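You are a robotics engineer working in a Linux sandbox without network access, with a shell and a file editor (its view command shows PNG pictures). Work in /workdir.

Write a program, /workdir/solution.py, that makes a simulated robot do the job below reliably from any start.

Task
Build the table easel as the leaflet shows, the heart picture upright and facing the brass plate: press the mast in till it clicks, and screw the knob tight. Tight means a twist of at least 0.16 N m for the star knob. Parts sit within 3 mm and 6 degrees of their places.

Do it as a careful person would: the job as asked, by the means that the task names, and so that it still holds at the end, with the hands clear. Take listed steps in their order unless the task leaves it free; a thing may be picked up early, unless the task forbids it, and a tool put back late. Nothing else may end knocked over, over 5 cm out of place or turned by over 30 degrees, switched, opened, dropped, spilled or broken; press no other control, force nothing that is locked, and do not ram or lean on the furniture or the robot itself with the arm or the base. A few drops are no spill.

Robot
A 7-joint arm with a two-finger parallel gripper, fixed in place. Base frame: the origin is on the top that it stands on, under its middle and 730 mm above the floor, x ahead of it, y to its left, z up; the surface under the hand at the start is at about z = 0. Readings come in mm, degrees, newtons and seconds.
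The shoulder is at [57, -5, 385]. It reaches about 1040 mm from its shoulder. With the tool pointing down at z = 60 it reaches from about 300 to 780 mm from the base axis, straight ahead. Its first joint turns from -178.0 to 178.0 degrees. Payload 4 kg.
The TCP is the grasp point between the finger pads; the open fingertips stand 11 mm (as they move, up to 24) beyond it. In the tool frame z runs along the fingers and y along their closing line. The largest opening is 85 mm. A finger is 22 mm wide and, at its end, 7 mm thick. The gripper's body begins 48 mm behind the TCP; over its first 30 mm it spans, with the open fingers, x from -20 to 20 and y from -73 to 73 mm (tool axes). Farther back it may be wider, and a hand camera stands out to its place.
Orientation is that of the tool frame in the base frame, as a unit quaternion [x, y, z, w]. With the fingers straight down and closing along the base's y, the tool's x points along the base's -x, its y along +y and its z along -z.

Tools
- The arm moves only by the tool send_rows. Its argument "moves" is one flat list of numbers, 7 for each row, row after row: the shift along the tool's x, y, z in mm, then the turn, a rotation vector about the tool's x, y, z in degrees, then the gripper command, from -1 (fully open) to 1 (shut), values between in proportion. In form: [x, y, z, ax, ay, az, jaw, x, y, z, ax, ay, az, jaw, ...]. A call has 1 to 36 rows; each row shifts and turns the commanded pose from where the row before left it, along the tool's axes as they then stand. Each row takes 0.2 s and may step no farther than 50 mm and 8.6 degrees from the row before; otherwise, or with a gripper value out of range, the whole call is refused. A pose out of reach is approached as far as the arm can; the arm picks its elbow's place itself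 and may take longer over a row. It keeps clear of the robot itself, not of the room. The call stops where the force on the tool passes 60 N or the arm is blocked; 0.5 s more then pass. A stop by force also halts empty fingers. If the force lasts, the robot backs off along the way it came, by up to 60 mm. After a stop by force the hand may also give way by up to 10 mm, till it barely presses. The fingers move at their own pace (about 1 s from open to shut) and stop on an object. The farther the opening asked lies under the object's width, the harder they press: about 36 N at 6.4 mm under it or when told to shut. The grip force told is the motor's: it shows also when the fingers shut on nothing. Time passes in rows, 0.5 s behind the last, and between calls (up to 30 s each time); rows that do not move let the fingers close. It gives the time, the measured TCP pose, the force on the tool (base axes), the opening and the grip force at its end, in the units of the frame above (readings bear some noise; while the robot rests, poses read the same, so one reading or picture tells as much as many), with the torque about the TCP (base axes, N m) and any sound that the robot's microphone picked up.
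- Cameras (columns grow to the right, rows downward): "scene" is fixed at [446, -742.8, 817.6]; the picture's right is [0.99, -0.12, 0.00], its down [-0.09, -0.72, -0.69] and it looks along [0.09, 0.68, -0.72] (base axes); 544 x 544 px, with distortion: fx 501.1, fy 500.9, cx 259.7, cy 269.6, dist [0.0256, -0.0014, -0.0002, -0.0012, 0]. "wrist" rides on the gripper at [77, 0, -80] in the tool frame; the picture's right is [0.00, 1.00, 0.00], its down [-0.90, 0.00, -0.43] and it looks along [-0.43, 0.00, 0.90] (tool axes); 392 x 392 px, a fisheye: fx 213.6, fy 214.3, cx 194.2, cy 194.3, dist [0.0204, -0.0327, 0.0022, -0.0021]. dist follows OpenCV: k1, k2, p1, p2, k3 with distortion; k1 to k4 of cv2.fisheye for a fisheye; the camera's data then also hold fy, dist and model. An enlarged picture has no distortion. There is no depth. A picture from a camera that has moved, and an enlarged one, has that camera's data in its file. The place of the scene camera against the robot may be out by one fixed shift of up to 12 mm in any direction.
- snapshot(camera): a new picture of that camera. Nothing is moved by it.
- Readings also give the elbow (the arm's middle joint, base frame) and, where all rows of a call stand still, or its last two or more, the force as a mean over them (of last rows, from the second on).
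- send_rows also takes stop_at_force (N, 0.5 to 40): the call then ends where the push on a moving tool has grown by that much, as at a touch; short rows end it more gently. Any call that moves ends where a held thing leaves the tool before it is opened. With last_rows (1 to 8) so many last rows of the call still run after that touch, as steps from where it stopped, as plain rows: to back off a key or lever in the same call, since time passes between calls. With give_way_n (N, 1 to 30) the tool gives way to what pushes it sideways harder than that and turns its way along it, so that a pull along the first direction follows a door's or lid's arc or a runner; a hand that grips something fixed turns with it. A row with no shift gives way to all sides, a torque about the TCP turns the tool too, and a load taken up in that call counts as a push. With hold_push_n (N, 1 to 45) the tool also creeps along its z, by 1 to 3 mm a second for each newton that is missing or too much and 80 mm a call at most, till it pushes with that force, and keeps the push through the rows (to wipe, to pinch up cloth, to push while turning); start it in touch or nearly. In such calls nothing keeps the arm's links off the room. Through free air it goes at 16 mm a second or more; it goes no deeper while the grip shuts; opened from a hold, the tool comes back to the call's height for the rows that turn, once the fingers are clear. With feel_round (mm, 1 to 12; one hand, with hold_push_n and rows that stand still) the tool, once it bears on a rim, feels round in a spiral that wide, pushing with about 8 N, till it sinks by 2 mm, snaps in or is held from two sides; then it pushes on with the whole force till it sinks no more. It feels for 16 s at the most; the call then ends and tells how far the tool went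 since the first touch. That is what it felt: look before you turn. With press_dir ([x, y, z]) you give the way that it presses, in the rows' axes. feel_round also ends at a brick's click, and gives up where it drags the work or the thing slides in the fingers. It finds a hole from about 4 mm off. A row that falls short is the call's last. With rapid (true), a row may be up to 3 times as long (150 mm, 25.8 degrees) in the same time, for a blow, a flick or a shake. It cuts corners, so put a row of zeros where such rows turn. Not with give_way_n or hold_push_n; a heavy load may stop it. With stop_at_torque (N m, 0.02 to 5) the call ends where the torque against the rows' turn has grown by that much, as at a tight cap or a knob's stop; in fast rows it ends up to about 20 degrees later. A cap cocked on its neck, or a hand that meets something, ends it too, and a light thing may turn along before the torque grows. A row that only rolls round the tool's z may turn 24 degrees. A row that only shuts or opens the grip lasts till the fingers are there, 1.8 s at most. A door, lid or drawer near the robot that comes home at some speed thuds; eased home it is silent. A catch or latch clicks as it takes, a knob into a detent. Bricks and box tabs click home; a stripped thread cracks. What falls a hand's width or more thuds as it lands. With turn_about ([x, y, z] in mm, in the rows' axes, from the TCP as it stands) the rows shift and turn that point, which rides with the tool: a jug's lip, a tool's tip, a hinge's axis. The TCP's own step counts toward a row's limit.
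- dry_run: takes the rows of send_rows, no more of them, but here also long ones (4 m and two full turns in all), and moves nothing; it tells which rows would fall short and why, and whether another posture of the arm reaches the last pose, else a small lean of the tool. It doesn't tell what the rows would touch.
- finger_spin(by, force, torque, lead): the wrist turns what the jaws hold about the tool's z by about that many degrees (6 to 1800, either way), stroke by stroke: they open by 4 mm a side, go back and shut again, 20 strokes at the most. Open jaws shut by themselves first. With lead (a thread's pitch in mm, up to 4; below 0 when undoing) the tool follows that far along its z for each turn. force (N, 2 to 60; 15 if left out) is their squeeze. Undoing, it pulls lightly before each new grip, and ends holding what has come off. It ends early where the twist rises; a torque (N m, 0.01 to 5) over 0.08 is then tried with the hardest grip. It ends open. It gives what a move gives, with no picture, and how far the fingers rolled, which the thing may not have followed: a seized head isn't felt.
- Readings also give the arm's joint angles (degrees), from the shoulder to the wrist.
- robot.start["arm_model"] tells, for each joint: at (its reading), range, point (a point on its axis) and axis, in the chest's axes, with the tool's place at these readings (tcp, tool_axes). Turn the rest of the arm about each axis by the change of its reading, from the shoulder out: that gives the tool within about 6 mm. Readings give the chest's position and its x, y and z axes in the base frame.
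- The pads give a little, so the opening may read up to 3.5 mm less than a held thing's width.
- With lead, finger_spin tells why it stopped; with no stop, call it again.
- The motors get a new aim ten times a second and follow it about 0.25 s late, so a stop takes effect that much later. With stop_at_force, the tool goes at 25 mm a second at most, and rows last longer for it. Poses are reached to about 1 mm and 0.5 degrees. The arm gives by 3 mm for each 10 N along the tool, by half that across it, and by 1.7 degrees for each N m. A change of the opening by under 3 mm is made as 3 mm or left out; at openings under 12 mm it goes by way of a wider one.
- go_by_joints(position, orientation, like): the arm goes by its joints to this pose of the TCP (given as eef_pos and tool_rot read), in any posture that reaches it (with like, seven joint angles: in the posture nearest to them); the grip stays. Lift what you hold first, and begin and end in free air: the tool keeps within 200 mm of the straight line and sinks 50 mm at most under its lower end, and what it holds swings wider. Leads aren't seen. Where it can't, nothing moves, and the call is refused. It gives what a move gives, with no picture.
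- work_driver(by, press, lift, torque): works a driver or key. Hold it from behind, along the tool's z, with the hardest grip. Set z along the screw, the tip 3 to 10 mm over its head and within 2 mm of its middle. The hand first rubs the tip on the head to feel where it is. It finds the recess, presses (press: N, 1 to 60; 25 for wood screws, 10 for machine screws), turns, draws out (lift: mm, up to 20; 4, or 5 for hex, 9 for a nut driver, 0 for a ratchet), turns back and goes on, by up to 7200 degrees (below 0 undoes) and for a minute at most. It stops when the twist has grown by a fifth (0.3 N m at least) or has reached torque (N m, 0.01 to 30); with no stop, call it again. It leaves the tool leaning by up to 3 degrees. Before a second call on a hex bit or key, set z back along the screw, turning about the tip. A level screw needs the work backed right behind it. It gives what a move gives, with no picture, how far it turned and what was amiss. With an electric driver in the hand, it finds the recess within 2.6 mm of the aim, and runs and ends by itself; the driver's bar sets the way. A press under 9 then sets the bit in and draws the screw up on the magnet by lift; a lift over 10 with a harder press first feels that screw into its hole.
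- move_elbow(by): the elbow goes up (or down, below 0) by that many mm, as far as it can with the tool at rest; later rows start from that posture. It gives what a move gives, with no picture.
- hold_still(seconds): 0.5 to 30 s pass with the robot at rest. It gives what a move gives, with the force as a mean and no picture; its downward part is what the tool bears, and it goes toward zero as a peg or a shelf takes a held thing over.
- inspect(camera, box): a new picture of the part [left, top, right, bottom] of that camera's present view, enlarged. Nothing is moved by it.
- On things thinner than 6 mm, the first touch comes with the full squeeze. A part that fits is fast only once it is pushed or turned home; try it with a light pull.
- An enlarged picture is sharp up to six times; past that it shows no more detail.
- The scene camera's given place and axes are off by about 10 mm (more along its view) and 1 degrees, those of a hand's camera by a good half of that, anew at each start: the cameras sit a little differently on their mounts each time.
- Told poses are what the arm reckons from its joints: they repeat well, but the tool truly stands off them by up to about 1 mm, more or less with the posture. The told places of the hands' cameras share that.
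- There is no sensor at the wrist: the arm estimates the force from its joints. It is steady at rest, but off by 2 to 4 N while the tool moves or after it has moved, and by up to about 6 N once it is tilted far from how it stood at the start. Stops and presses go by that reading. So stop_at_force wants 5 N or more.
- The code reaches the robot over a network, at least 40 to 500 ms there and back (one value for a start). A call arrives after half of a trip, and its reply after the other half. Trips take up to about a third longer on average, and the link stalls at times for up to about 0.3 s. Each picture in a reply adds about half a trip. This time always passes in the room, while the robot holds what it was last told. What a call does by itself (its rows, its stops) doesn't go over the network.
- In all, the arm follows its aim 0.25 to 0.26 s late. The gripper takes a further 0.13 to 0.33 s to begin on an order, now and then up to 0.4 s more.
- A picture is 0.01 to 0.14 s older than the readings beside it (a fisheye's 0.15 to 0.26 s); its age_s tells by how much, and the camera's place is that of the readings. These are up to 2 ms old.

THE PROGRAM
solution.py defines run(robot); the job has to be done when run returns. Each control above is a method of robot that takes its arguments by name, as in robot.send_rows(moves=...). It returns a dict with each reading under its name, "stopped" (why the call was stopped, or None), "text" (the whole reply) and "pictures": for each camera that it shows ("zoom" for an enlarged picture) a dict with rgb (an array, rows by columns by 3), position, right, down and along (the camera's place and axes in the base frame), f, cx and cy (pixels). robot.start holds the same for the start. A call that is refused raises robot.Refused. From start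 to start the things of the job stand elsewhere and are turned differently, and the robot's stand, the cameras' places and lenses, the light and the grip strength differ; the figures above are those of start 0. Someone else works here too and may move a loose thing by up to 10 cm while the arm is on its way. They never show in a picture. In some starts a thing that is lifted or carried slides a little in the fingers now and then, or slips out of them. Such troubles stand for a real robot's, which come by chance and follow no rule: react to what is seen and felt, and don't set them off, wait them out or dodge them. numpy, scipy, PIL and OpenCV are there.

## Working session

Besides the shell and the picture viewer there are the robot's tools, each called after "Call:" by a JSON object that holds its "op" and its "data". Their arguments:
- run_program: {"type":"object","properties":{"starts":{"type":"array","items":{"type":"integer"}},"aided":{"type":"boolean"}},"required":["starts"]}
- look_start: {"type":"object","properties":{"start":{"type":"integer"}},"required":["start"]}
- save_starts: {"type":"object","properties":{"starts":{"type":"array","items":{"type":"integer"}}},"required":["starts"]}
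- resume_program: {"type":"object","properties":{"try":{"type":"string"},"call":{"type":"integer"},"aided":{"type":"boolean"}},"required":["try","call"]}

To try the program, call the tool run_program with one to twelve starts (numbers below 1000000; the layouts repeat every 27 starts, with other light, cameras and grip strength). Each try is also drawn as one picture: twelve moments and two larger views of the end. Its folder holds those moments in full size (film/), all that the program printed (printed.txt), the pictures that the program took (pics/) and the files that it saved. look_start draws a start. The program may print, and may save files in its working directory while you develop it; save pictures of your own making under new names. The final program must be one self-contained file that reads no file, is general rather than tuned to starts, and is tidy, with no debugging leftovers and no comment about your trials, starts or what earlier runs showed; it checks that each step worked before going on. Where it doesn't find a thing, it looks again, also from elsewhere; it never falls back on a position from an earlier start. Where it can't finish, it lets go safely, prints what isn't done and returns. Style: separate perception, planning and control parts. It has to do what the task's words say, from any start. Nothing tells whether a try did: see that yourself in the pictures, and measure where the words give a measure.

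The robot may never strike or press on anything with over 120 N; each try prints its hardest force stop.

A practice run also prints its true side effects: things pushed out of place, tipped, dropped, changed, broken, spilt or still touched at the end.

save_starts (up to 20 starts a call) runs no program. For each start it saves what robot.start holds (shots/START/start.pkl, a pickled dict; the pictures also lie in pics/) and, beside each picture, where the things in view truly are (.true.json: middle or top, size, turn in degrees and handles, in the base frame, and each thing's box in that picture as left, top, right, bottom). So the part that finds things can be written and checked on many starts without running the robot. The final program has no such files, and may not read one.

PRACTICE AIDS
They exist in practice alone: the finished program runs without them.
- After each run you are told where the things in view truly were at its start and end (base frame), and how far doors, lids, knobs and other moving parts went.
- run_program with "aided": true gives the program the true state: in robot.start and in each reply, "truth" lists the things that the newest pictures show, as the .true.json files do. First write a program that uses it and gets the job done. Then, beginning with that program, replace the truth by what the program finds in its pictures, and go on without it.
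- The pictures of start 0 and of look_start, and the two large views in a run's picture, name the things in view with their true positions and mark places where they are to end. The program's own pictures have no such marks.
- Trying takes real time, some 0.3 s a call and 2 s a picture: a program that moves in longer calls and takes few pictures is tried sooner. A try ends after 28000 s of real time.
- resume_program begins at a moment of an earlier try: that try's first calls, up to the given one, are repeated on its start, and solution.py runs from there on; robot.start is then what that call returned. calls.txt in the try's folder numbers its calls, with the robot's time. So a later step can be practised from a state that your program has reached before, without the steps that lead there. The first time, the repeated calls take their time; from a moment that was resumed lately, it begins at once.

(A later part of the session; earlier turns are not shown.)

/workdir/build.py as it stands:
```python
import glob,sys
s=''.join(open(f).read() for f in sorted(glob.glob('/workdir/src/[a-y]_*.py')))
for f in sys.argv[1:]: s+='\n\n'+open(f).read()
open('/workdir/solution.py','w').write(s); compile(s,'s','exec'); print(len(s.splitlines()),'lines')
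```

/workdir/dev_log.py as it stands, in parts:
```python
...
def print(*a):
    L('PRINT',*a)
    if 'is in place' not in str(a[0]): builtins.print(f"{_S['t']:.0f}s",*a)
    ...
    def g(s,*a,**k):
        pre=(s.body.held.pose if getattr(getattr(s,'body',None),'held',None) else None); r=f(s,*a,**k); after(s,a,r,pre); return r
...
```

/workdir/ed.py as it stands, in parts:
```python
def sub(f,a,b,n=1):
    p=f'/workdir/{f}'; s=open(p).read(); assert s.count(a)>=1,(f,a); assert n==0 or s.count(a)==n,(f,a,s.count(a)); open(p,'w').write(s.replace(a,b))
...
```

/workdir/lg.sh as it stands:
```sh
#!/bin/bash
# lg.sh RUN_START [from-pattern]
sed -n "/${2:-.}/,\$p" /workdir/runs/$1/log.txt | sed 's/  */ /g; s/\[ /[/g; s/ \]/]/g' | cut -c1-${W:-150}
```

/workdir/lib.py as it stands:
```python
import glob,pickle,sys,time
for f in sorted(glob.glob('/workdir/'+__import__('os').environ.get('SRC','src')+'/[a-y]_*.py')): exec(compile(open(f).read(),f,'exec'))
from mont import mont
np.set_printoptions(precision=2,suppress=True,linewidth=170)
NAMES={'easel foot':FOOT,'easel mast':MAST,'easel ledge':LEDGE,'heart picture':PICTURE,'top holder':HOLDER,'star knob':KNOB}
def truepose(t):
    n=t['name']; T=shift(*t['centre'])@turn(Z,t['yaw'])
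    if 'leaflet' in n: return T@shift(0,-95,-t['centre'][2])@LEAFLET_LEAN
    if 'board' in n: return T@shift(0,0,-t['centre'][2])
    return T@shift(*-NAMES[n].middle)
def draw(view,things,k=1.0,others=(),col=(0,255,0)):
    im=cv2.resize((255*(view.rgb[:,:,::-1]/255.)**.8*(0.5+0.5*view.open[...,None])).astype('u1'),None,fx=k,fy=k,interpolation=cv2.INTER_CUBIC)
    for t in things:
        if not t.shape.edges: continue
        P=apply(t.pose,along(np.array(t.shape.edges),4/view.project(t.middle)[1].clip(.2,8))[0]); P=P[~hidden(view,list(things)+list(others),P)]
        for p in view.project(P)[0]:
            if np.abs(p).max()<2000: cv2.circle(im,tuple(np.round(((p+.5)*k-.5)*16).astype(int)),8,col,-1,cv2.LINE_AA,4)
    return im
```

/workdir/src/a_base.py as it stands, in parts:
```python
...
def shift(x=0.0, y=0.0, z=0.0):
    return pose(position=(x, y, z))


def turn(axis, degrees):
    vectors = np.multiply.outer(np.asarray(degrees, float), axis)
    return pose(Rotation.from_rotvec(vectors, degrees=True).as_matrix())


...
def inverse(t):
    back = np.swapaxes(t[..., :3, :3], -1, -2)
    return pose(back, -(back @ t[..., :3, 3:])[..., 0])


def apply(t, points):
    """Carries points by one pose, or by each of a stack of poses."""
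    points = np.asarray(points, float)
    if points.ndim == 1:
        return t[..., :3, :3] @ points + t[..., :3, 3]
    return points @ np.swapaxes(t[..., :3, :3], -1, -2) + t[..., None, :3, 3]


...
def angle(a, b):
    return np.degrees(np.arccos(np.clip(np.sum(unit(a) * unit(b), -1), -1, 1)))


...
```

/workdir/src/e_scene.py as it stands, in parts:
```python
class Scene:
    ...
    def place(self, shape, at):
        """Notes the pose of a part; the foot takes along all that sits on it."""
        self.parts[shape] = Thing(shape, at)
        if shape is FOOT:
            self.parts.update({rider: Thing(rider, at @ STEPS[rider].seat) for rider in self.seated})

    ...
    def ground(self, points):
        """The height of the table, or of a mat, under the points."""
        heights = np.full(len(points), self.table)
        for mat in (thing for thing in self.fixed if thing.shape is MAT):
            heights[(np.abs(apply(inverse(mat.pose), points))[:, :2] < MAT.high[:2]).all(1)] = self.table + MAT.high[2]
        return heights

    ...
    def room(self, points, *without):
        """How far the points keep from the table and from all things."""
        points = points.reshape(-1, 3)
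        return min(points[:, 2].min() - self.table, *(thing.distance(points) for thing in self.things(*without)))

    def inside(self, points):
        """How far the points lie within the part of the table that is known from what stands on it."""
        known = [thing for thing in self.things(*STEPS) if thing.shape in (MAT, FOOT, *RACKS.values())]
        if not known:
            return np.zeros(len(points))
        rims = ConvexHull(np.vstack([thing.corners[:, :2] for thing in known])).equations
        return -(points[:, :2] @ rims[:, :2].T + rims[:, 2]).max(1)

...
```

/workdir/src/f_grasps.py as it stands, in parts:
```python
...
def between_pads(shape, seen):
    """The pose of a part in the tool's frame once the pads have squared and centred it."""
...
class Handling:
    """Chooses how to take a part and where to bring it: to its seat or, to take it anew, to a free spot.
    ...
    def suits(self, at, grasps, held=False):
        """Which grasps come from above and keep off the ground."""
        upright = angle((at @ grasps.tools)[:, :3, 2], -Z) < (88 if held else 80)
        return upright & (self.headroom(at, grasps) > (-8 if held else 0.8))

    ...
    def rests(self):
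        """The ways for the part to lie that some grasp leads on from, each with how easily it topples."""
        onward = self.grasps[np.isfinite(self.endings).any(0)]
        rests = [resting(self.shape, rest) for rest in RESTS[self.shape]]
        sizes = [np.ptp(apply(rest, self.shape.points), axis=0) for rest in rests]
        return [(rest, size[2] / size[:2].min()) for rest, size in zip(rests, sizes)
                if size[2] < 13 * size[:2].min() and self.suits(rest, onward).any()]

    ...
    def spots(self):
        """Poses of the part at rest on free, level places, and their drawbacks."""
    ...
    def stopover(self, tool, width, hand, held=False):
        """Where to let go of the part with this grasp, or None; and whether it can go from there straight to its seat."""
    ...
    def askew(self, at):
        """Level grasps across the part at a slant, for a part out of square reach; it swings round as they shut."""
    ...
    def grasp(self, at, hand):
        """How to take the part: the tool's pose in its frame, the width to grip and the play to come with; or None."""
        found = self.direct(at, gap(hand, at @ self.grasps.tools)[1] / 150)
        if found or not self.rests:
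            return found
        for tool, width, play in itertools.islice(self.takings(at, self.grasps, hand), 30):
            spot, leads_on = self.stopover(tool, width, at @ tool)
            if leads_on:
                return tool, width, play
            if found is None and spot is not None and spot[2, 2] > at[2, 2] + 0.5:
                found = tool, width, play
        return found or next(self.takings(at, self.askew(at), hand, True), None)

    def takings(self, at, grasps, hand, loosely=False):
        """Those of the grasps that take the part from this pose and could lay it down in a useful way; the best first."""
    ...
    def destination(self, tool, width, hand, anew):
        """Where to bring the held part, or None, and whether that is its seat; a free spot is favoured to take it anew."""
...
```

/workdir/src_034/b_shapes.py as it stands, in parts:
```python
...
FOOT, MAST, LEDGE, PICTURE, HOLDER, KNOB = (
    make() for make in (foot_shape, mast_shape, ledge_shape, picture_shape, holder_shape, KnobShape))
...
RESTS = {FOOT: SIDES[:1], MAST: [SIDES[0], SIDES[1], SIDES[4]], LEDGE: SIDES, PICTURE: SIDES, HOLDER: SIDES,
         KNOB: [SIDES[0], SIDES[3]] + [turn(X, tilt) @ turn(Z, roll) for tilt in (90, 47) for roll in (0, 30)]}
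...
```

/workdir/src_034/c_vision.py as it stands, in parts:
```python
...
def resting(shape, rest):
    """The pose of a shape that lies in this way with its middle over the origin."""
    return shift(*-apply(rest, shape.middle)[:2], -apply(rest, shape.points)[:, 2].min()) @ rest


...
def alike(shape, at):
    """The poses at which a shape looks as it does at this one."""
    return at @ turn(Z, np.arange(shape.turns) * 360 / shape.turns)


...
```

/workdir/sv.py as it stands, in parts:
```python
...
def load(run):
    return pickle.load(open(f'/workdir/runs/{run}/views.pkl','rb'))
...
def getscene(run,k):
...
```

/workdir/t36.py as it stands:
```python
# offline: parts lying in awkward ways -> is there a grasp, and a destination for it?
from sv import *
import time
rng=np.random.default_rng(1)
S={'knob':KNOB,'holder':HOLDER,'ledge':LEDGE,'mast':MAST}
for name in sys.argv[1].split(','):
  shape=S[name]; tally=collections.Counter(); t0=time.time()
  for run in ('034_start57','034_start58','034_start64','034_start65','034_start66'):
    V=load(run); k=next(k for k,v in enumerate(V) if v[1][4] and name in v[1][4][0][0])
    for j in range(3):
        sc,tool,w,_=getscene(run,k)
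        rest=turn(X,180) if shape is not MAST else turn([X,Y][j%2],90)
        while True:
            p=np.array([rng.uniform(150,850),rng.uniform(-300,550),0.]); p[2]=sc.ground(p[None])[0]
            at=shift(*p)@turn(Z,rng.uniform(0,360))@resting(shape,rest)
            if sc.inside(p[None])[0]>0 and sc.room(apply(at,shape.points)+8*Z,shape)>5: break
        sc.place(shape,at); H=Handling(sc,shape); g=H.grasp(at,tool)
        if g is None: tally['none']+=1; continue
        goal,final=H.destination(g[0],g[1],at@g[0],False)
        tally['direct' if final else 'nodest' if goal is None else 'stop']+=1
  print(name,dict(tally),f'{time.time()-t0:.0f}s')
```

```bash
cd /workdir && sleep 60; cat o1.txt; grep -n "^RESTS" -A8 src/b_shapes.py; grep -n "class KnobShape" -A42 src/b_shapes.py
```

```text
knob {'stop': 8, 'nodest': 6, 'none': 1} 116s
holder {'stop': 14, 'nodest': 1} 153s
ledge {'stop': 14, 'none': 1} 141s
mast {'direct': 11, 'none': 2, 'stop': 2} 36s
300:RESTS = {FOOT: SIDES[:1], MAST: [SIDES[0], SIDES[1], SIDES[4]], LEDGE: SIDES, PICTURE: SIDES, HOLDER: SIDES,
301-         KNOB: [SIDES[0], SIDES[3]] + [turn(X, tilt) @ turn(Z, roll) for tilt in (90, 47) for roll in (0, 30)]}
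302-
303-
304-def turned_about(pivot, axis, count):
305-    """So many turns about an axis through the pivot, both as they are and after a half turn about the other of y and z."""
306-    return np.array([shift(*pivot) @ turn(Y + Z - axis, flip) @ turn(axis, roll) @ shift(*-np.array(pivot))
307-                     for flip in (0, 180) for roll in np.arange(count) * 360 / count])
308-
210:class KnobShape(Shape):
211-    """The knob is rounded and glossy: its flanks show as edges at its outline only, and its upper rim on the far side."""
212-
213-    NECK, RIM, LOBE, HUB = 8, 20, 16.25, 8.8
214-
215-    def __init__(self):
216-        star = [(-x, x, -y, y, self.NECK, 21) for x, y in ((13.5, 8), (9, 11), (3, 15))]
217-        edges = ring(15.3, self.NECK, 24, 1.1) + ring(15.1, self.RIM, 24, 1.1) + ring(8.8, 0, 12) + ring(3.8, 0)
218-        edges += [self.LOBE * heading(a) + np.outer((self.NECK, self.RIM), Z) for a in range(30, 360, 60)]
219-        edges += [self.HUB * heading(a) + np.outer((0, self.NECK), Z) for a in range(0, 360, 30)]
220-        hub, faces = (-6.5, 6.5, -6.5, 6.5, 0, 9), [(-10, 10, -10, 10, z, z + 0.2) for z in (self.NECK, 20.8)]
221-        paint = [("black", box) for box in faces + [hub]] + [("dark", (*box[:4], self.NECK + 2, self.RIM - 2)) for box in star]
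222-        super().__init__("star knob", star + [hub], edges, paint, 6)
223-
224-    def hides(self, eye, points):
225-        facing = np.sum(unit((eye - points)[:, :2]) * unit(points[:, :2]), 1)
226-        rim = np.isclose(points[:, 2], self.RIM) & (eye[2] > self.RIM)
227-        flank = np.isclose(np.linalg.norm(points[:, :2], axis=1)[:, None], (self.LOBE, self.HUB)).any(1)
228-        return super().hides(eye, points) | rim & (facing > 0) | flank & (np.abs(facing) > 0.55)
229-
230-
231-def leaflet_shape():
232-    """The card lies in the frame's xy plane; steps below it enclose its prop."""
233-    card = (-210, 210, 0, 305, -2, 0)
234-    prop = [(-209, 209, 0.6 * (d + 42), 305 - 1.2 * d, -d - 42, -d) for d in (1, 42, 83, 124)]
235-    edges = outline(*card[:4], 0) + [np.array([(x, 8, 0), (x, 268, 0)]) for x in (-101, 0, 101)]
236-    edges += [np.array([(-202, y, 0), (202, y, 0)]) for y in (137, 268)]
237-    paper = [(0, 200, 272, 298), (-180, -150, 215, 260), (-85, -65, 185, 260), (105, 195, 95, 115), (-75, 90, 110, 128)]
238-    paint = [("white", (*patch, -0.2, 0)) for patch in paper] + [("dark", (112, 190, 38, 86, -0.2, 0))]
239-    return Shape("leaflet", [card] + prop, edges, paint)
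240-
241-
242-@functools.lru_cache(None)
243-def hand_shape(opening):
244-    """The gripper with its cameras, in the tool's frame."""
245-    pad = opening / 2
246-    tip = fingertip(opening)
247-    finger = [(-11, 11, pad, pad + 7, tip - 38, tip), (-8.5, 8.5, pad + 6, pad + 14, tip - 40, tip - 4),
248-              (-15, 15, pad + 2, pad + 27, tip - 52, tip - 34), (-20, 20, 0.72 * pad + 1, pad + 32, -49, tip - 42)]
249-    body = [(-20, 20, -75, 75, -98, -48), (-32, 32, -42, 42, -107, -70), (-42, 42, -42, 42, -200, -106),
250-            (-57, -32, -18, 18, -125, -86), (62, 100, -15, 15, -121, -87), (34, 81, -48, 48, -173, -142)]
251-    return Shape("hand", finger + [(x0, x1, -y1, -y0, z0, z1) for x0, x1, y0, y1, z0, z1 in finger] + body)
252-
```

```bash
cd /workdir && export OMP_NUM_THREADS=1 OPENBLAS_NUM_THREADS=1 && cat > t37.py <<'E'
from sv import *
shape=KNOB; rng=np.random.default_rng(1)
for run in ('034_start57','034_start58'):
    V=load(run); k=next(k for k,v in enumerate(V) if v[1][4] and 'knob' in v[1][4][0][0])
    for j in range(2):
        sc,tool,w,_=getscene(run,k); rest=turn(X,180)
        while True:
            p=np.array([rng.uniform(150,850),rng.uniform(-300,550),0.]); p[2]=sc.ground(p[None])[0]
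            at=shift(*p)@turn(Z,rng.uniform(0,360))@resting(shape,rest)
            if sc.inside(p[None])[0]>0 and sc.room(apply(at,shape.points)+8*Z,shape)>5: break
        sc.place(shape,at); H=Handling(sc,shape)
        print(run,p.round(),'rests',[(round(angle(r[:3,2],Z)),round(t,1)) for r,t in H.rests],'spots',len(H.spots[0]))
        G=H.grasps; s=H.suits(at,G); lean=angle((at@G.tools)[:,:3,2],-Z); print('  suits',s.sum(),np.unique(lean[s].round()))
        for r,_ in H.rests: ok=s&H.suits(r,G); print('   rest',round(angle(r[:3,2],Z)),ok.sum(),np.unique(lean[ok].round()), 'loose', (s&H.suits(r,G,True)).sum())
        for t,w,play in itertools.islice(H.takings(at,G,tool),6):
            spot,on=H.stopover(t,w,at@t); print('    lean',round(angle((at@t)[:3,2],-Z)),play,None if spot is None else round(angle(spot[:3,2],Z)),on)
E
python3 t37.py
```

```text
034_start57 [169. 340.   9.] rests [(0, np.float64(0.8)), (90, np.float64(1.4)), (90, np.float64(1.4)), (47, np.float64(1.1)), (47, np.float64(1.0))] spots 420
  suits 312 [ 0.  7.  8. 15. 22. 23. 30. 37. 38. 45. 52. 53. 60. 67. 68. 75.]
   rest 0 0 [] loose 0
   rest 90 20 [15. 22. 30. 38. 45. 52. 60. 68. 75.] loose 60
   rest 90 20 [15. 23. 30. 37. 45. 52. 60. 68. 75.] loose 44
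   rest 47 0 [] loose 8
   rest 47 0 [] loose 8
    lean 15 9 None False
    lean 15 24 None False
    lean 15 24 None False
    lean 30 9 None False
    lean 15 9 None False
    lean 30 24 90 True
034_start57 [823. 316.   9.] rests [(0, np.float64(0.8)), (90, np.float64(1.4)), (90, np.float64(1.4)), (47, np.float64(1.1)), (47, np.float64(1.0))] spots 420
  suits 312 [ 0.  7.  8. 15. 22. 23. 30. 37. 38. 45. 52. 53. 60. 67. 68. 75.]
   rest 0 0 [] loose 0
   rest 90 20 [15. 22. 30. 38. 45. 52. 60. 68. 75.] loose 60
   rest 90 20 [15. 22. 30. 37. 45. 52. 60. 68. 75.] loose 44
   rest 47 0 [] loose 8
   rest 47 0 [] loose 8
034_start58 [ 344. -163.    9.] rests [(0, np.float64(0.8)), (90, np.float64(1.4)), (90, np.float64(1.4)), (47, np.float64(1.1)), (47, np.float64(1.0))] spots 480
  suits 312 [ 0.  7.  8. 15. 22. 23. 30. 37. 38. 45. 52. 53. 60. 67. 68. 75.]
   rest 0 0 [] loose 0
   rest 90 20 [15. 22. 30. 37. 45. 52. 60. 68. 75.] loose 60
   rest 90 20 [15. 23. 30. 37. 45. 52. 60. 68. 75.] loose 44
   rest 47 0 [] loose 8
   rest 47 0 [] loose 8
    lean 15 24 None False
    lean 30 9 None False
    lean 37 9 90 True
    lean 15 24 None False
    lean 23 24 None False
    lean 30 24 None False
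034_start58 [694. 221.   9.] rests [(0, np.float64(0.8)), (90, np.float64(1.4)), (90, np.float64(1.4)), (47, np.float64(1.1)), (47, np.float64(1.0))] spots 480
  suits 312 [ 0.  7.  8. 15. 22. 23. 30. 37. 38. 45. 52. 53. 60. 67. 68. 75.]
   rest 0 0 [] loose 0
   rest 90 20 [15. 22. 30. 37. 45. 52. 60. 68. 75.] loose 60
   rest 90 20 [15. 23. 30. 37. 45. 52. 60. 68. 75.] loose 44
   rest 47 0 [] loose 8
   rest 47 0 [] loose 8
    lean 15 24 None False
    lean 30 24 None False
    lean 37 24 None False
    lean 15 24 None False
    lean 23 24 None False
    lean 45 24 90 True
```

```bash
cd /workdir && export OMP_NUM_THREADS=1 OPENBLAS_NUM_THREADS=1 && grep -n "turns" src/b_shapes.py | head; grep -n "Shape(" src/b_shapes.py | cut -c1-160; python3 - <<'E'
from ed import *
sub('src/f_grasps.py','''rests = [resting(self.shape, rest) for rest in RESTS[self.shape]]''','''rests = [resting(self.shape, like) for rest in RESTS[self.shape]
                 for like in (alike(self.shape, rest) if abs(rest[2, 2]) < 0.5 else [rest])]''')
sub('src/f_grasps.py','''        return found or next(self.takings(at, self.askew(at), hand, True), None)
''','''        for tool, width, play in () if found else itertools.islice(self.takings(at, self.askew(at), hand, True), 20):
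            if self.stopover(inverse(between_pads(self.shape, inverse(tool))), width, at @ tool, True)[0] is not None:
                return tool, width, play
        return found
''')
sub('t36.py',"H.destination(g[0],g[1],at@g[0],False)","H.destination(inverse(between_pads(shape,inverse(g[0]))),g[1],at@g[0],False)")
E
(python3 t36.py holder,mast > o1.txt &) ; python3 t36.py knob,ledge; sleep 5; cat o1.txt
```

```text
79:    It looks the same at so many turns about its z axis.
82:    def __init__(self, name, boxes, edges=(), paint=(), turns=1):
83:        self.turns = turns
93:                     self.paint + [(material, box + sides) for material, box in other.paint], self.turns)
305:    """So many turns about an axis through the pivot, both as they are and after a half turn about the other of y and z."""
92:        return Shape(self.name, [*self.boxes, *(other.boxes + sides)], self.edges + [e + offset for e in other.edges],
157:    return Shape(name, [box], wires(box), [(material, box)])
165:    return Shape("foot", [slab, plate] + wood, edges, paint)
172:    return Shape("mast", [body, (-9, 9, -5, 5, 161, 164), (-3, 3, -3, 3, 163, 172)], edges, paint, 2)
180:    return Shape("ledge", wood, edges, [("beech", box) for box in wood])
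197:    return Shape("picture", [body], edges, paint)
207:    return Shape("top holder", wood, edges, [("walnut", box) for box in wood])
210:class KnobShape(Shape):
239:    return Shape("leaflet", [card] + prop, edges, paint)
251:    return Shape("hand", finger + [(x0, x1, -y1, -y0, z0, z1) for x0, x1, y0, y1, z0, z1 in finger] + body)
278:MAT = Shape("mat", [(-125, 125, -120, 120, 0, 9)], outline(-125, 125, -120, 120, 9), [("felt", (-125, 125, -120, 120, 8, 9))], 2)
315:WALL = Shape("wall", [(-1500, 1500, 390, 900, -700, 1500)])
319:PEDESTAL = Thing(Shape("pedestal", [(-125, 125, -150, 235, 0, 105), (5, 115, -55, 55, 0, 440),
knob {'stop': 15} 103s
ledge {'stop': 15} 120s
holder {'stop': 15} 186s
mast {'direct': 7, 'stop': 6, 'none': 2} 30s
```

```bash
cd /workdir && python3 build.py dev_log.py && rm -rf src_034 && cp -r src src_035
```

```text
2354 lines
```

Call:
{"op": "run_program", "data": {"starts": [69,70,71,72,73,74,75,76,77,78,79,80], "aided": true}}

```text
start 69: the program ran to its end; ended at 1 s after 1 calls; force stops 0; side effects: none; picture: runs/035_start69/film.png
truly, at the start (base frame, mm): easel foot middle [361.0, 311.0, 26.0], turned -18.0 degrees; easel ledge middle [560.0, 260.0, 18.0], turned -47.0 degrees; heart picture middle [73.0, 476.0, 68.0], turned -179.0 degrees; top holder middle [29.0, 397.0, 18.0], turned -139.0 degrees; easel mast middle [648.0, 419.0, 95.0], turned 161.0 degrees; star knob middle [767.0, 333.0, 20.0], turned -121.0 degrees; picture board middle [54.0, 396.0, 15.0], turned -179.0 degrees
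truly, at the end (base frame, mm): easel foot middle [361.0, 311.0, 26.0], turned -18.0 degrees; easel ledge middle [560.0, 260.0, 18.0], turned -47.0 degrees; heart picture middle [73.0, 476.0, 68.0], turned -179.0 degrees; top holder middle [29.0, 397.0, 18.0], turned -139.0 degrees; easel mast middle [648.0, 419.0, 95.0], turned 161.0 degrees; star knob middle [767.0, 333.0, 20.0], turned -121.0 degrees; picture board middle [54.0, 396.0, 15.0], turned -179.0 degrees
1s Giving up: there is no free way. Not done: mast, ledge, picture, top holder, star knob.

start 70: the program ran to its end; ended at 644 s after 176 calls; force stops 0; side effects: none; picture: runs/035_start70/film.png
truly, at the start (base frame, mm): easel foot middle [370.0, 452.0, 26.0], turned 100.0 degrees; easel ledge middle [288.0, 139.0, 18.0], turned -105.0 degrees; heart picture middle [457.0, 693.0, 68.0], turned 79.0 degrees; top holder middle [315.0, 605.0, 14.0], turned 173.0 degrees; easel mast middle [422.0, 184.0, 95.0], turned 84.0 degrees; star knob middle [404.0, 270.0, 20.0], turned 43.0 degrees; mast board middle [344.0, 162.0, 17.0], turned 84.0 degrees
truly, at the end (base frame, mm): easel foot middle [370.0, 452.0, 26.0], turned 100.0 degrees; easel ledge middle [361.0, 451.0, 61.0], turned 101.0 degrees; heart picture middle [372.0, 453.0, 123.0], turned 100.0 degrees; top holder middle [361.0, 451.0, 184.0], turned 100.0 degrees; easel mast middle [351.0, 449.0, 116.0], turned 100.0 degrees; star knob middle [351.0, 449.0, 204.0], turned 43.0 degrees; easel leaflet middle [33.0, 526.0, 133.0], turned 104.0 degrees; picture board middle [382.0, 728.0, 15.0], turned 79.0 degrees; mast board middle [344.0, 162.0, 17.0], turned 84.0 degrees

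start 71: the program ran to its end; ended at 678 s after 221 calls; force stops 0; side effects: none; picture: runs/035_start71/film.png
truly, at the start (base frame, mm): easel foot middle [448.0, 115.0, 26.0], turned 118.0 degrees; easel ledge middle [363.0, -64.0, 18.0], turned 156.0 degrees; heart picture middle [752.0, 250.0, 68.0], turned 70.0 degrees; top holder middle [692.0, 253.0, 18.0], turned 137.0 degrees; easel mast middle [348.0, -169.0, 95.0], turned 50.0 degrees; star knob middle [184.0, -161.0, 20.0], turned -133.0 degrees; easel leaflet middle [265.0, 366.0, 133.0], turned 58.0 degrees; mast board middle [271.0, -144.0, 17.0], turned 50.0 degrees; picture board middle [684.0, 296.0, 15.0], turned 70.0 degrees
truly, at the end (base frame, mm): easel foot middle [448.0, 115.0, 26.0], turned 118.0 degrees; easel ledge middle [440.0, 110.0, 61.0], turned 118.0 degrees; heart picture middle [450.0, 115.0, 123.0], turned 118.0 degrees; top holder middle [439.0, 110.0, 184.0], turned 118.0 degrees; easel mast middle [430.0, 105.0, 116.0], turned 118.0 degrees; star knob middle [430.0, 105.0, 204.0], turned -122.0 degrees; easel leaflet middle [265.0, 366.0, 133.0], turned 58.0 degrees; mast board middle [271.0, -144.0, 17.0], turned 50.0 degrees; picture board middle [684.0, 296.0, 15.0], turned 70.0 degrees
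182s The ledge: it slipped out of the fingers.
352s The top holder: it slipped out of the fingers.

start 72: the program ran to its end; ended at 629 s after 175 calls; force stops 0; side effects: none; picture: runs/035_start72/film.png
truly, at the start (base frame, mm): easel foot middle [476.0, -5.0, 26.0], turned -95.0 degrees; easel ledge middle [317.0, -344.0, 18.0], turned -120.0 degrees; heart picture middle [757.0, 127.0, 68.0], turned 62.0 degrees; top holder middle [642.0, 85.0, 18.0], turned 179.0 degrees; easel mast middle [361.0, -258.0, 95.0], turned 62.0 degrees; star knob middle [416.0, -220.0, 20.0], turned -172.0 degrees; picture board middle [696.0, 182.0, 15.0], turned 62.0 degrees; easel leaflet middle [318.0, 221.0, 133.0], turned 42.0 degrees
truly, at the end (base frame, mm): easel foot middle [476.0, -5.0, 26.0], turned -95.0 degrees; easel ledge middle [486.0, -5.0, 61.0], turned -95.0 degrees; heart picture middle [474.0, -4.0, 123.0], turned -95.0 degrees; top holder middle [486.0, -6.0, 184.0], turned -95.0 degrees; easel mast middle [496.0, -6.0, 116.0], turned 85.0 degrees; star knob middle [496.0, -6.0, 204.0], turned -153.0 degrees; easel leaflet middle [318.0, 221.0, 133.0], turned 42.0 degrees; picture board middle [696.0, 182.0, 15.0], turned 62.0 degrees; mast board middle [280.0, -249.0, 17.0], turned 62.0 degrees

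start 73: the program ran to its end; ended at 616 s after 196 calls; force stops 0; side effects: none; picture: runs/035_start73/film.png
truly, at the start (base frame, mm): easel foot middle [498.0, 10.0, 26.0], turned -128.0 degrees; easel ledge middle [652.0, -161.0, 18.0], turned -128.0 degrees; heart picture middle [432.0, 253.0, 68.0], turned 132.0 degrees; top holder middle [315.0, 182.0, 18.0], turned 14.0 degrees; easel mast middle [751.0, -128.0, 95.0], turned 123.0 degrees; star knob middle [829.0, -186.0, 20.0], turned -34.0 degrees; easel leaflet middle [352.0, -237.0, 133.0], turned 128.0 degrees
truly, at the end (base frame, mm): easel foot middle [498.0, 10.0, 26.0], turned -128.0 degrees; easel ledge middle [506.0, 4.0, 61.0], turned -128.0 degrees; heart picture middle [497.0, 11.0, 123.0], turned -128.0 degrees; top holder middle [505.0, 4.0, 184.0], turned -128.0 degrees; easel mast middle [513.0, -3.0, 116.0], turned 52.0 degrees; star knob middle [513.0, -3.0, 204.0], turned -6.0 degrees; easel leaflet middle [352.0, -237.0, 133.0], turned 128.0 degrees; picture board middle [359.0, 214.0, 15.0], turned 132.0 degrees; mast board middle [704.0, -193.0, 17.0], turned 123.0 degrees
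174s The ledge: it slipped out of the fingers.

start 74: the program ran to its end; ended at 1403 s after 488 calls; force stops 0; side effects: easel ledge is still touched; picture: runs/035_start74/film.png
truly, at the start (base frame, mm): easel foot middle [519.0, 85.0, 26.0], turned -92.0 degrees; easel ledge middle [206.0, -86.0, 18.0], turned 155.0 degrees; heart picture middle [750.0, 209.0, 68.0], turned 49.0 degrees; top holder middle [657.0, 332.0, 18.0], turned -158.0 degrees; easel mast middle [339.0, -173.0, 95.0], turned 47.0 degrees; star knob middle [310.0, -297.0, 11.0], turned -81.0 degrees; mast board middle [264.0, -144.0, 17.0], turned 47.0 degrees
truly, at the end (base frame, mm): easel foot middle [520.0, 85.0, 26.0], turned -92.0 degrees; easel ledge middle [463.0, -94.0, 478.0], turned -13.0 degrees; heart picture middle [750.0, 209.0, 68.0], turned 49.0 degrees; top holder middle [657.0, 332.0, 18.0], turned -158.0 degrees; easel mast middle [539.0, 84.0, 116.0], turned 88.0 degrees; star knob middle [310.0, -297.0, 11.0], turned -81.0 degrees
288s The mast: it keeps showing elsewhere.
617s The ledge: its place keeps showing elsewhere.
845s The ledge: its place keeps showing elsewhere.
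1078s The ledge: its place keeps showing elsewhere.
1310s The ledge: its place keeps showing elsewhere.
CAP

start 75: the program ran to its end; ended at 663 s after 183 calls; force stops 0; side effects: none; picture: runs/035_start75/film.png
truly, at the start (base frame, mm): easel foot middle [525.0, 65.0, 26.0], turned 128.0 degrees; easel ledge middle [370.0, -4.0, 18.0], turned -32.0 degrees; heart picture middle [737.0, 237.0, 68.0], turned 38.0 degrees; top holder middle [676.0, 149.0, 18.0], turned 123.0 degrees; easel mast middle [362.0, -150.0, 95.0], turned 38.0 degrees; star knob middle [342.0, -265.0, 11.0], turned -138.0 degrees; easel leaflet middle [263.0, 286.0, 133.0], turned 46.0 degrees; mast board middle [292.0, -110.0, 17.0], turned 38.0 degrees; picture board middle [704.0, 313.0, 15.0], turned 38.0 degrees
truly, at the end (base frame, mm): easel foot middle [525.0, 65.0, 26.0], turned 128.0 degrees; easel ledge middle [517.0, 59.0, 61.0], turned 128.0 degrees; heart picture middle [527.0, 66.0, 123.0], turned 128.0 degrees; top holder middle [517.0, 59.0, 184.0], turned 128.0 degrees; easel mast middle [509.0, 53.0, 116.0], turned 128.0 degrees; star knob middle [509.0, 53.0, 204.0], turned -111.0 degrees; easel leaflet middle [263.0, 286.0, 133.0], turned 46.0 degrees; mast board middle [292.0, -110.0, 17.0], turned 38.0 degrees; picture board middle [704.0, 313.0, 15.0], turned 38.0 degrees

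start 76: the program ran to its end; ended at 1044 s after 311 calls; force stops 0; side effects: none; picture: runs/035_start76/film.png
truly, at the start (base frame, mm): easel foot middle [505.0, -79.0, 26.0], turned 174.0 degrees; easel ledge middle [864.0, -291.0, 16.0], turned 54.0 degrees; heart picture middle [350.0, 179.0, 68.0], turned 105.0 degrees; top holder middle [286.0, 131.0, 18.0], turned 3.0 degrees; easel mast middle [725.0, -199.0, 95.0], turned 137.0 degrees; star knob middle [610.0, -208.0, 20.0], turned -166.0 degrees; picture board middle [268.0, 177.0, 15.0], turned 105.0 degrees
truly, at the end (base frame, mm): easel foot middle [506.0, -79.0, 26.0], turned 174.0 degrees; easel ledge middle [505.0, -88.0, 61.0], turned 172.0 degrees; heart picture middle [507.0, -77.0, 123.0], turned 172.0 degrees; top holder middle [504.0, -88.0, 184.0], turned 173.0 degrees; easel mast middle [503.0, -99.0, 116.0], turned 173.0 degrees; star knob middle [503.0, -99.0, 204.0], turned 175.0 degrees; easel leaflet middle [369.0, -313.0, 133.0], turned 135.0 degrees; mast board middle [695.0, -275.0, 17.0], turned 137.0 degrees
216s The ledge: the fingers didn't shut on it.
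454s The picture: it slipped out of the fingers.
633s The top holder: it slipped out of the fingers.
720s The top holder: it didn't go home.
748s The top holder: it didn't go home.

start 77: the program ran to its end; ended at 849 s after 249 calls; force stops 0; side effects: none; picture: runs/035_start77/film.png
truly, at the start (base frame, mm): easel foot middle [456.0, 22.0, 26.0], turned 130.0 degrees; easel ledge middle [314.0, -67.0, 18.0], turned -107.0 degrees; heart picture middle [714.0, 80.0, 68.0], turned 39.0 degrees; top holder middle [607.0, 144.0, 18.0], turned -70.0 degrees; easel mast middle [372.0, -250.0, 95.0], turned 39.0 degrees; star knob middle [205.0, -246.0, 20.0], turned -164.0 degrees; mast board middle [302.0, -210.0, 17.0], turned 39.0 degrees
truly, at the end (base frame, mm): easel foot middle [456.0, 22.0, 26.0], turned 130.0 degrees; easel ledge middle [449.0, 16.0, 61.0], turned 131.0 degrees; heart picture middle [457.0, 24.0, 123.0], turned 130.0 degrees; top holder middle [449.0, 16.0, 184.0], turned 130.0 degrees; easel mast middle [441.0, 9.0, 116.0], turned -50.0 degrees; star knob middle [441.0, 9.0, 204.0], turned -166.0 degrees; easel leaflet middle [285.0, 224.0, 133.0], turned 38.0 degrees; mast board middle [302.0, -210.0, 17.0], turned 39.0 degrees; picture board middle [679.0, 154.0, 15.0], turned 39.0 degrees
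306s The picture: it slipped out of the fingers.
424s The top holder: it slipped out of the fingers.
467s The top holder: the hand met something on the way to it.

start 78: the program ran to its end; ended at 577 s after 178 calls; force stops 0; side effects: none; picture: runs/035_start78/film.png
truly, at the start (base frame, mm): easel foot middle [527.0, -15.0, 26.0], turned -166.0 degrees; easel ledge middle [707.0, -251.0, 18.0], turned -59.0 degrees; heart picture middle [381.0, 299.0, 68.0], turned 140.0 degrees; top holder middle [380.0, 147.0, 18.0], turned 160.0 degrees; easel mast middle [751.0, -163.0, 95.0], turned 130.0 degrees; star knob middle [844.0, -229.0, 20.0], turned -71.0 degrees; picture board middle [314.0, 251.0, 15.0], turned 140.0 degrees
truly, at the end (base frame, mm): easel foot middle [527.0, -15.0, 26.0], turned -166.0 degrees; easel ledge middle [529.0, -24.0, 61.0], turned -167.0 degrees; heart picture middle [527.0, -12.0, 123.0], turned -167.0 degrees; top holder middle [529.0, -24.0, 184.0], turned -167.0 degrees; easel mast middle [532.0, -35.0, 116.0], turned -167.0 degrees; star knob middle [531.0, -35.0, 204.0], turned -103.0 degrees; easel leaflet middle [274.0, -219.0, 133.0], turned 127.0 degrees; mast board middle [713.0, -235.0, 17.0], turned 130.0 degrees

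start 79: the program ran to its end; ended at 605 s after 191 calls; force stops 0; side effects: none; picture: runs/035_start79/film.png
truly, at the start (base frame, mm): easel foot middle [521.0, -38.0, 26.0], turned 54.0 degrees; easel ledge middle [322.0, -169.0, 18.0], turned 82.0 degrees; heart picture middle [727.0, 143.0, 68.0], turned 58.0 degrees; top holder middle [698.0, 28.0, 15.0], turned -26.0 degrees; easel mast middle [354.0, -276.0, 95.0], turned 43.0 degrees; star knob middle [482.0, -193.0, 11.0], turned -13.0 degrees; mast board middle [280.0, -242.0, 17.0], turned 43.0 degrees
truly, at the end (base frame, mm): easel foot middle [521.0, -38.0, 26.0], turned 54.0 degrees; easel ledge middle [513.0, -32.0, 61.0], turned 55.0 degrees; heart picture middle [522.0, -39.0, 123.0], turned 55.0 degrees; top holder middle [513.0, -32.0, 184.0], turned 55.0 degrees; easel mast middle [505.0, -26.0, 116.0], turned 55.0 degrees; star knob middle [505.0, -26.0, 204.0], turned -3.0 degrees; easel leaflet middle [306.0, 255.0, 133.0], turned 49.0 degrees; picture board middle [670.0, 203.0, 15.0], turned 58.0 degrees; mast board middle [280.0, -242.0, 17.0], turned 43.0 degrees

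start 80: the program ran to its end; ended at 707 s after 220 calls; force stops 0; side effects: none; picture: runs/035_start80/film.png
truly, at the start (base frame, mm): easel foot middle [610.0, 25.0, 26.0], turned 98.0 degrees; easel ledge middle [377.0, -181.0, 18.0], turned 133.0 degrees; heart picture middle [793.0, 178.0, 68.0], turned 39.0 degrees; top holder middle [708.0, 265.0, 18.0], turned -125.0 degrees; easel mast middle [441.0, -152.0, 95.0], turned 52.0 degrees; star knob middle [336.0, 1.0, 20.0], turned 172.0 degrees; mast board middle [363.0, -129.0, 17.0], turned 52.0 degrees
truly, at the end (base frame, mm): easel foot middle [610.0, 25.0, 26.0], turned 98.0 degrees; easel ledge middle [601.0, 23.0, 61.0], turned 98.0 degrees; heart picture middle [612.0, 24.0, 123.0], turned 98.0 degrees; top holder middle [600.0, 24.0, 184.0], turned 98.0 degrees; easel mast middle [590.0, 22.0, 116.0], turned 98.0 degrees; star knob middle [590.0, 22.0, 204.0], turned -139.0 degrees; mast board middle [363.0, -129.0, 17.0], turned 52.0 degrees; easel leaflet middle [468.0, 352.0, 133.0], turned 36.0 degrees; picture board middle [758.0, 253.0, 15.0], turned 39.0 degrees
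297s The top holder: it slipped out of the fingers.
344s The top holder: the fingers didn't shut on it.
```

```bash
cd /workdir; cat runs/035_start69/log.txt; W=170 ./lg.sh 035_start74 | grep -v "swing\|arrived" | head -90
```

```text
    1 PRINT Giving up: there is no free way. Not done: mast, ledge, picture, top holder, star knob.
 16 leaflet [] 45.3098587612221
 16 search leaflet n=8 v7 0.37 [215.4 309.3 96.8] 7s
 16 search foot n=8 v7 0.33 [513.7 80.7 26.1] err [-5.3 -4.3 0.1] yaw -1.0 tilt 0.0/0 7s
 35 search foot n=1 v8 0.32 [515.2 84.9 29.7] err [-3.8 -0.1 3.7] yaw -1.0 tilt 0.6/0 1s
 46 search foot n=1 v9 0.38 [520.7 85.7 27.6] err [1.7 0.7 1.6] yaw -0.9 tilt 0.0/0 1s
 52 search foot n=1 v10 0.30 [519.5 88.2 25.9] err [0.5 3.2 -0.1] yaw -1.0 tilt 0.1/0 1s
 58 search foot n=1 v11 0.37 [518.6 85.1 29.4] err [-0.4 0.1 3.4] yaw -0.9 tilt 0.5/0 1s
 58 mount [-1.3 -1. 3.3 0.5 0.3 -0.4] misfit 1.9 err [-0.1 -0.5 -0.9] yaw -0.5 tilt 0.1/0
 58 search picture n=8 v11 0.55 [748.8 207.8 67.9] err [-1.2 -1.2 -0.1] yaw -0.3 tilt 0.0/0 6s
 58 search mat n=8 v11 0.47 [701.5 274.3 3.5] 3s
 58 search mast n=8 v11 0.33 [248.5 -100.6 94.1] err [-90.5 72.4 -0.9] yaw -65.4 tilt 0.0/0 2s
 58 search mat n=8 v11 0.53 [262.3 -142.4 4.] 2s
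 58 search ledge n=8 v11 0.15 [207.6 -85.2 17.1] err [1.6 0.8 -0.9] yaw 173.2 tilt 0.0/0 2s
 82 search ledge n=12 v15 0.18 [207.3 -85.5 17.2] err [1.3 0.5 -0.8] yaw 173.3 tilt 0.0/0 4s
 93 search ledge n=16 v19 0.30 [206.3 -84. 17.4] err [0.3 2. -0.6] yaw 178.1 tilt 0.0/0 5s
 106 search ledge n=20 v23 0.30 [206.3 -84. 17.4] err [0.3 2. -0.6] yaw 178.1 tilt 0.0/0 7s
 106 search top holder n=20 v23 0.47 [655.5 330.9 17.3] err [-1.5 -1.1 -0.7] yaw 0.6 tilt 0.0/0 5s
 106 search star knob n=20 v23 0.58 [308.9 -295.8 9.7] err [-1.1 1.2 -1.3] yaw 0.9 tilt 0.0/0 4s
 106 GRASP mast [0. 0. 132.] lean 15 w14 +32
 133 search mast n=1 v24 0.24 [272.6 -99.5 94.1] err [-66.4 73.5 -0.9] yaw -82.4 tilt 0.1/0 1s
 133 way [88. 57.] FLIP
 133 search mast n=1 v25 0.23 [262.9 -94.6 87.1] err [-76.1 78.4 -7.9] yaw -82.0 tilt 176.6/0 1s
 133 way [106. 70.] 
 133 GRASP mast [4. 0. 45.] lean 33 w14 +32
 144 search mast n=1 v26 0.21 [246.5 -94.6 26.5] err [-92.5 78.4 -68.5] yaw 67.5 tilt 87.9/0 1s
 144 way [158. 145.] 
 144 search mast n=1 v27 0.26 [201.7 -72.6 23.] err [-137.3 100.4 -72.] yaw -62.7 tilt 112.1/0 1s
 144 way [147. 116.] 
 144 search mast n=1 v28 0.34 [204.7 -74.5 26.8] err [-134.3 98.5 -68.2] yaw -62.5 tilt 112.7/0 1s
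 144 way [168. 114.] 
 144 GRASP mast [-4. 0. 45.] lean 15 w14 +9
 162 search mast n=1 v29 0.30 [231.2 -85.8 30.1] err [-107.8 87.2 -64.9] yaw 30.7 tilt 88.2/0 1s
 162 way [169. 166.] 
 162 search mast n=1 v30 0.27 [204.2 -106.4 19.1] err [-134.8 66.6 -75.9] yaw 24.8 tilt 90.0/0 1s
 162 way [81. 28.] 
 162 search mast n=1 v31 0.25 [238.8 -88. 25.8] err [-100.2 85. -69.2] yaw -6.0 tilt 95.8/0 1s
 162 way [46. 57.] 
 170 search mast n=1 v32 0.38 [342.3 -174.4 94.8] err [3.3 -1.4 -0.2] yaw -4.9 tilt 3.6/0 1s
 170 search mast n=1L v32 0.39 [342.2 -174.4 95.1] err [3.2 -1.4 0.1] yaw -0.7 tilt 3.8/0 11s
 191 search mast n=1 v33 0.36 [337.6 -178. 94.7] err [-1.4 -5. -0.3] yaw 0.5 tilt 3.1/0 1s
 191 search mast n=1L v33 0.37 [337.7 -177.7 94.4] err [-1.3 -4.7 -0.6] yaw 0.3 tilt 3.2/0 3s
 191 way [336. 208.] 
 191 GRASP mast [0. 0. 132.] lean 3 w14 +32
 205 search mast n=1 v34 0.33 [333.6 -176.3 97.3] err [-5.4 -3.3 2.3] yaw 2.6 tilt 7.1/0 1s
 205 way [102. 100.] FLIP
 205 GRASP mast [4. 0. 45.] lean 37 w14 +32
 219 search mast n=1 v35 0.29 [338.5 -171.8 83.9] err [-0.5 1.2 -11.1] yaw 1.1 tilt 165.1/0 1s
 219 way [367. 328.] 
 219 GRASP mast [0. 0. 132.] lean 75 w14 +24
 234 line 196 off [1. 0.4 -1.7] 0.5 F [-0.4 2.4 -3.1] 
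 237 search mast n=1 v36 0.32 [339.3 -171.7 86.4] err [0.3 1.3 -8.6] yaw -1.7 tilt 176.4/0 1s
 237 way [391. 381.] 
 237 GRASP mast [4. 0. 45.] lean 34 w14 +32
 256 search mast n=1 v37 0.30 [340. -171.5 85.2] err [1. 1.5 -9.8] yaw -2.0 tilt 168.6/0 1s
 256 way [277. 209.] 
 256 GRASP mast [0. 0. 108.] lean 71 w14 +14
 270 search mast n=1 v38 0.28 [342. -169.2 83.4] err [3. 3.8 -11.6] yaw -3.1 tilt 177.8/0 1s
 270 way [400. 367.] 
 270 GRASP mast [-4. 0. 45.] lean 35 w14 +32
 276 line 50 off [-0.1 -0.1 0.] 0.2 F [-1.7 2.8 -5.6] 
 281 search mast n=1 v39 0.32 [336.4 -175.5 85.] err [-2.6 -2.5 -10.] yaw 0.2 tilt 168.4/0 1s
 281 way [383. 318.] FLIP
 281 GRASP mast [0. 0. 132.] lean 11 w14 +32
 288 search mast n=1 v40 0.44 [338.6 -172.8 94.2] err [-0.4 0.2 -0.8] yaw -1.8 tilt 0.2/0 1s
 288 way [380. 271.] 
 288 PRINT The mast: it keeps showing elsewhere.
 288 GRASP mast [0. 0. 132.] lean 0 w14 +32
 295 search mast n=1 v41 0.41 [338.2 -173.2 98.2] err [-0.8 -0.2 3.2] yaw -0.1 tilt 1.9/0 1s
 295 way [283. 155.] 
 295 GRASP mast [0. 0. 132.] lean 2 w14 +32
 306 grip 14.1 35.7 [-0.4, 1.6, -0.1] 
 309 in hand v42 [-1.9 0.2 8. 0. 2.6 0.] 0.41 err [-1.6 -2. -4.1] yaw -0.3 tilt 0.7/0
 309 DEST [538.8 83.6 29.1] True
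 309 low 16 z 137 q [5. 36. -11. 92. 11. 54. 67.] 1s
 317 in hand v43 [0. 0. -0.1 0. -0.1 -0.] 0.43 err [-0.4 -3. -5.] yaw -0.3 tilt 0.1/1
 317 easel v44 0.30 err [0. -0.9 -0.8] yaw -0.5 tilt 0.0/0
 317 DEST [539. 83.2 29.2] True
 321 line 3 8.0 off [0.3 0.1 -0.] 0.3 F [-2. 0.4 0.] 
 329 helix off [-0.3 -0.4 0.4] F [0.1 -0.1 -0.3] 
 330 in hand v45 [0.5 -0. -0.9 -0. -0.3 0.] 0.43 err [-0.4 -1.7 -3.5] yaw 0.2 tilt 0.3/1
 333 line 25 6.0 off [0.2 -0.7 6.4] 0.3 F [1. 0.1 0.5] STOP 
 335 line 10 22.0 off [0.3 -0.8 8.7] 0.2 F [-4.6 -5.5 15.9] snap
 342 easel v46 0.29 err [-0.3 -1.3 -0.6] yaw -0.5 tilt 0.0/0
 342 sits v47 True [2. -0.1 -0.2 0. -1. 0.1] 0.45 err [0.6 -1.7 -0.8] yaw -0.4 tilt 1.0/0
 342 PRINT The mast is in place.
 342 GRASP ledge [30. 0. 16.] lean 37 w52.8 +32
 364 search ledge n=1 v48 0.38 [205.3 -85.5 17.3] err [-0.7 0.5 -0.7] yaw -0.2 tilt 0.0/0 1s
 364 way [898. -5. 525. 359.] 
 364 GRASP ledge [-30. 0. 16.] lean 37 w52.8 +32
 378 grip 52.8 35.8 [-0.2, -0.2, -1.2] 
```

```bash
cd /workdir && cat src/d_arm.py; sed -n 309,321p src/b_shapes.py
```

```text
# ======================================================================================
# Planning
# ======================================================================================

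class Arm:
    """Forward and inverse kinematics, from the model that the robot gives of itself."""

    def __init__(self, start):
        model, chest = start["arm_model"], np.array(start["chest position"])
        self.points, self.axes = np.array(model["point"]) + chest, unit(model["axis"])
        self.tool = pose(Rotation.from_matrix(np.array(model["tool_axes"]).T).as_matrix(), model["tcp"] + chest)
        self.limits = np.array(model["range"])
        points, axes, self.tool = (v[0] for v in self.chain(-np.array([model["at"]])))
        self.points, self.axes = points, axes
        self.upper, self.fore = np.diff(points[[1, 3, 5], 2])
        self.wrist = self.tool[2, 3] - points[5, 2]
        self.shoulder = np.array([*points[0, :2], points[1, 2]])

    def chain(self, q):
        """Each joint's point and axis, and the tool's pose, for a stack of postures."""
        t, points, axes = np.tile(np.eye(4), (len(q), 1, 1)), [], []
        for point, axis, value in zip(self.points, self.axes, q.T):
            points.append(apply(t, point))
            axes.append(t[:, :3, :3] @ axis)
            step = turn(axis, value)
            step[:, :3, 3] = point - step[:, :3, :3] @ point
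            t = t @ step
        return np.stack(points, 1), np.stack(axes, 1), t @ self.tool

    def guess(self, tools):
        """Postures with the elbow up, for an arm without sideways offsets."""
        reach = tools[:, :3, 3] - self.wrist * tools[:, :3, 2] - self.shoulder
        cosine = (np.sum(reach ** 2, 1) - self.upper ** 2 - self.fore ** 2) / (2 * self.upper * self.fore)
        elbow = np.arccos(np.clip(cosine, -0.9, 0.99))
        pitch = np.arctan2(np.hypot(reach[:, 0], reach[:, 1]), reach[:, 2])
        pitch -= np.arctan2(self.fore * np.sin(elbow), self.upper + self.fore * np.cos(elbow))
        q = np.zeros((len(tools), 7))
        q[:, 0], q[:, 1], q[:, 3] = azimuth(reach), np.degrees(pitch), np.degrees(elbow)
        m = inverse(turn(Z, q[:, 0]) @ turn(Y, q[:, 1] + q[:, 3])) @ tools @ inverse(self.tool)
        q[:, 4] = -np.degrees(np.arctan2(m[:, 1, 2], m[:, 0, 2]))
        q[:, 5] = np.degrees(np.arccos(np.clip(m[:, 2, 2], -1, 1)))
        q[:, 6] = -np.degrees(np.arctan2(m[:, 2, 1], -m[:, 2, 0]))
        return q

    def refine(self, q, tools, free, rounds):
        """Turns the free joints of postures toward a stack of tool poses; also gives the degrees to spare (below 0: none)."""
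        q = q.copy()
        for _ in range(rounds):
            points, axes, now = self.chain(q)
            error = np.c_[tools[:, :3, 3] - now[:, :3, 3], 5 * to_vector(tools @ inverse(now))[:, 3:]]
            slope = np.concatenate([np.radians(np.cross(axes, now[:, None, :3, 3] - points)), 5 * axes], 2)[:, free]
            step = np.linalg.solve(slope @ slope.swapaxes(1, 2) + 0.01 * np.eye(len(free)), slope @ error[..., None])[..., 0]
            q[:, free] += step / np.maximum(1, np.abs(step).max(1, keepdims=True) / 25)
        q = (q + 180) % 360 - 180
        return q, np.where(np.linalg.norm(error, axis=1) < 1, self.spare(q, points), -99)

    def spare(self, q, points):
        """About how many degrees postures keep from joint limits and from the robot's post."""
        limits = np.minimum(q - self.limits[:, 0], self.limits[:, 1] - q).min(1)
        forearm = np.linspace(points[:, 3, :2], points[:, 5, :2], 6)
        return np.minimum(limits, (np.linalg.norm(forearm - POST, axis=2).min(0) - 148) / 2)

    def solve(self, tools, swivel):
        """Postures with this swivel of the elbow, and the degrees to spare, also against a straight elbow or wrist."""
        q = self.guess(tools)
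        q[:, 2] = swivel
        q, spare = self.refine(q, tools, [0, 1, 3, 4, 5, 6], 8)
        return q, np.min([spare, q[:, 3] - 14, q[:, 5] - 8], 0)

    def track(self, posture, paths):
        """The postures in which the arm follows paths from a posture, and the least degrees to spare."""
        postures, least = [np.tile(posture, (len(paths), 1))], np.inf
        for tools in paths.swapaxes(0, 1):
            q, spare = self.refine(postures[-1], tools, list(range(7)), 4)
            postures.append(q)
            least = np.minimum(least, np.minimum(spare, q[:, 3] - 6))
        return np.stack(postures[1:], 1), least

    def reach(self, paths):
        """For each path of tool poses: its postures with the best swivel of the elbow, and the degrees to spare."""
        postures, best = np.zeros(paths.shape[:2] + (7,)), np.full(len(paths), -99.0)
        wrists = np.linalg.norm(paths[..., :3, 3] - self.wrist * paths[..., :3, 2] - self.shoulder, axis=-1)
        for swivel in (0, 25, -25, 50, -50):
            todo = np.flatnonzero((best < 15) & (wrists.max(1) < self.upper + self.fore))
            if len(todo):
                q, spare = self.solve(paths[todo].reshape(-1, 4, 4), swivel)
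                q, spare = q.reshape(len(todo), -1, 7), spare.reshape(len(todo), -1).min(1)
                better = (spare > best[todo] + 3) & (np.abs(np.diff(q, axis=1)).max((1, 2), initial=0) < 70)
                postures[todo[better]], best[todo[better]] = q[better], spare[better]
        return postures, best

# The ways that a part fills nearly the same space; the first is the right one.
LIKES = {MAST: turned_about((0, 0, 82), Z, 1), LEDGE: turned_about(LEDGE.middle, Z, 2),
         PICTURE: turned_about(PICTURE.middle, Y, 4), HOLDER: turned_about(HOLDER.middle, Z, 4)}

# What lies behind the table, in the frame of the leaflet's front edge.
WALL = Shape("wall", [(-1500, 1500, 390, 900, -700, 1500)])

# The robot's own plate, column and post.
POST = np.array([-65, 165])
PEDESTAL = Thing(Shape("pedestal", [(-125, 125, -150, 235, 0, 105), (5, 115, -55, 55, 0, 440),
                                    (POST[0] - 40, POST[0] + 40, POST[1] - 40, POST[1] + 40, 0, 1100)]), np.eye(4))
```

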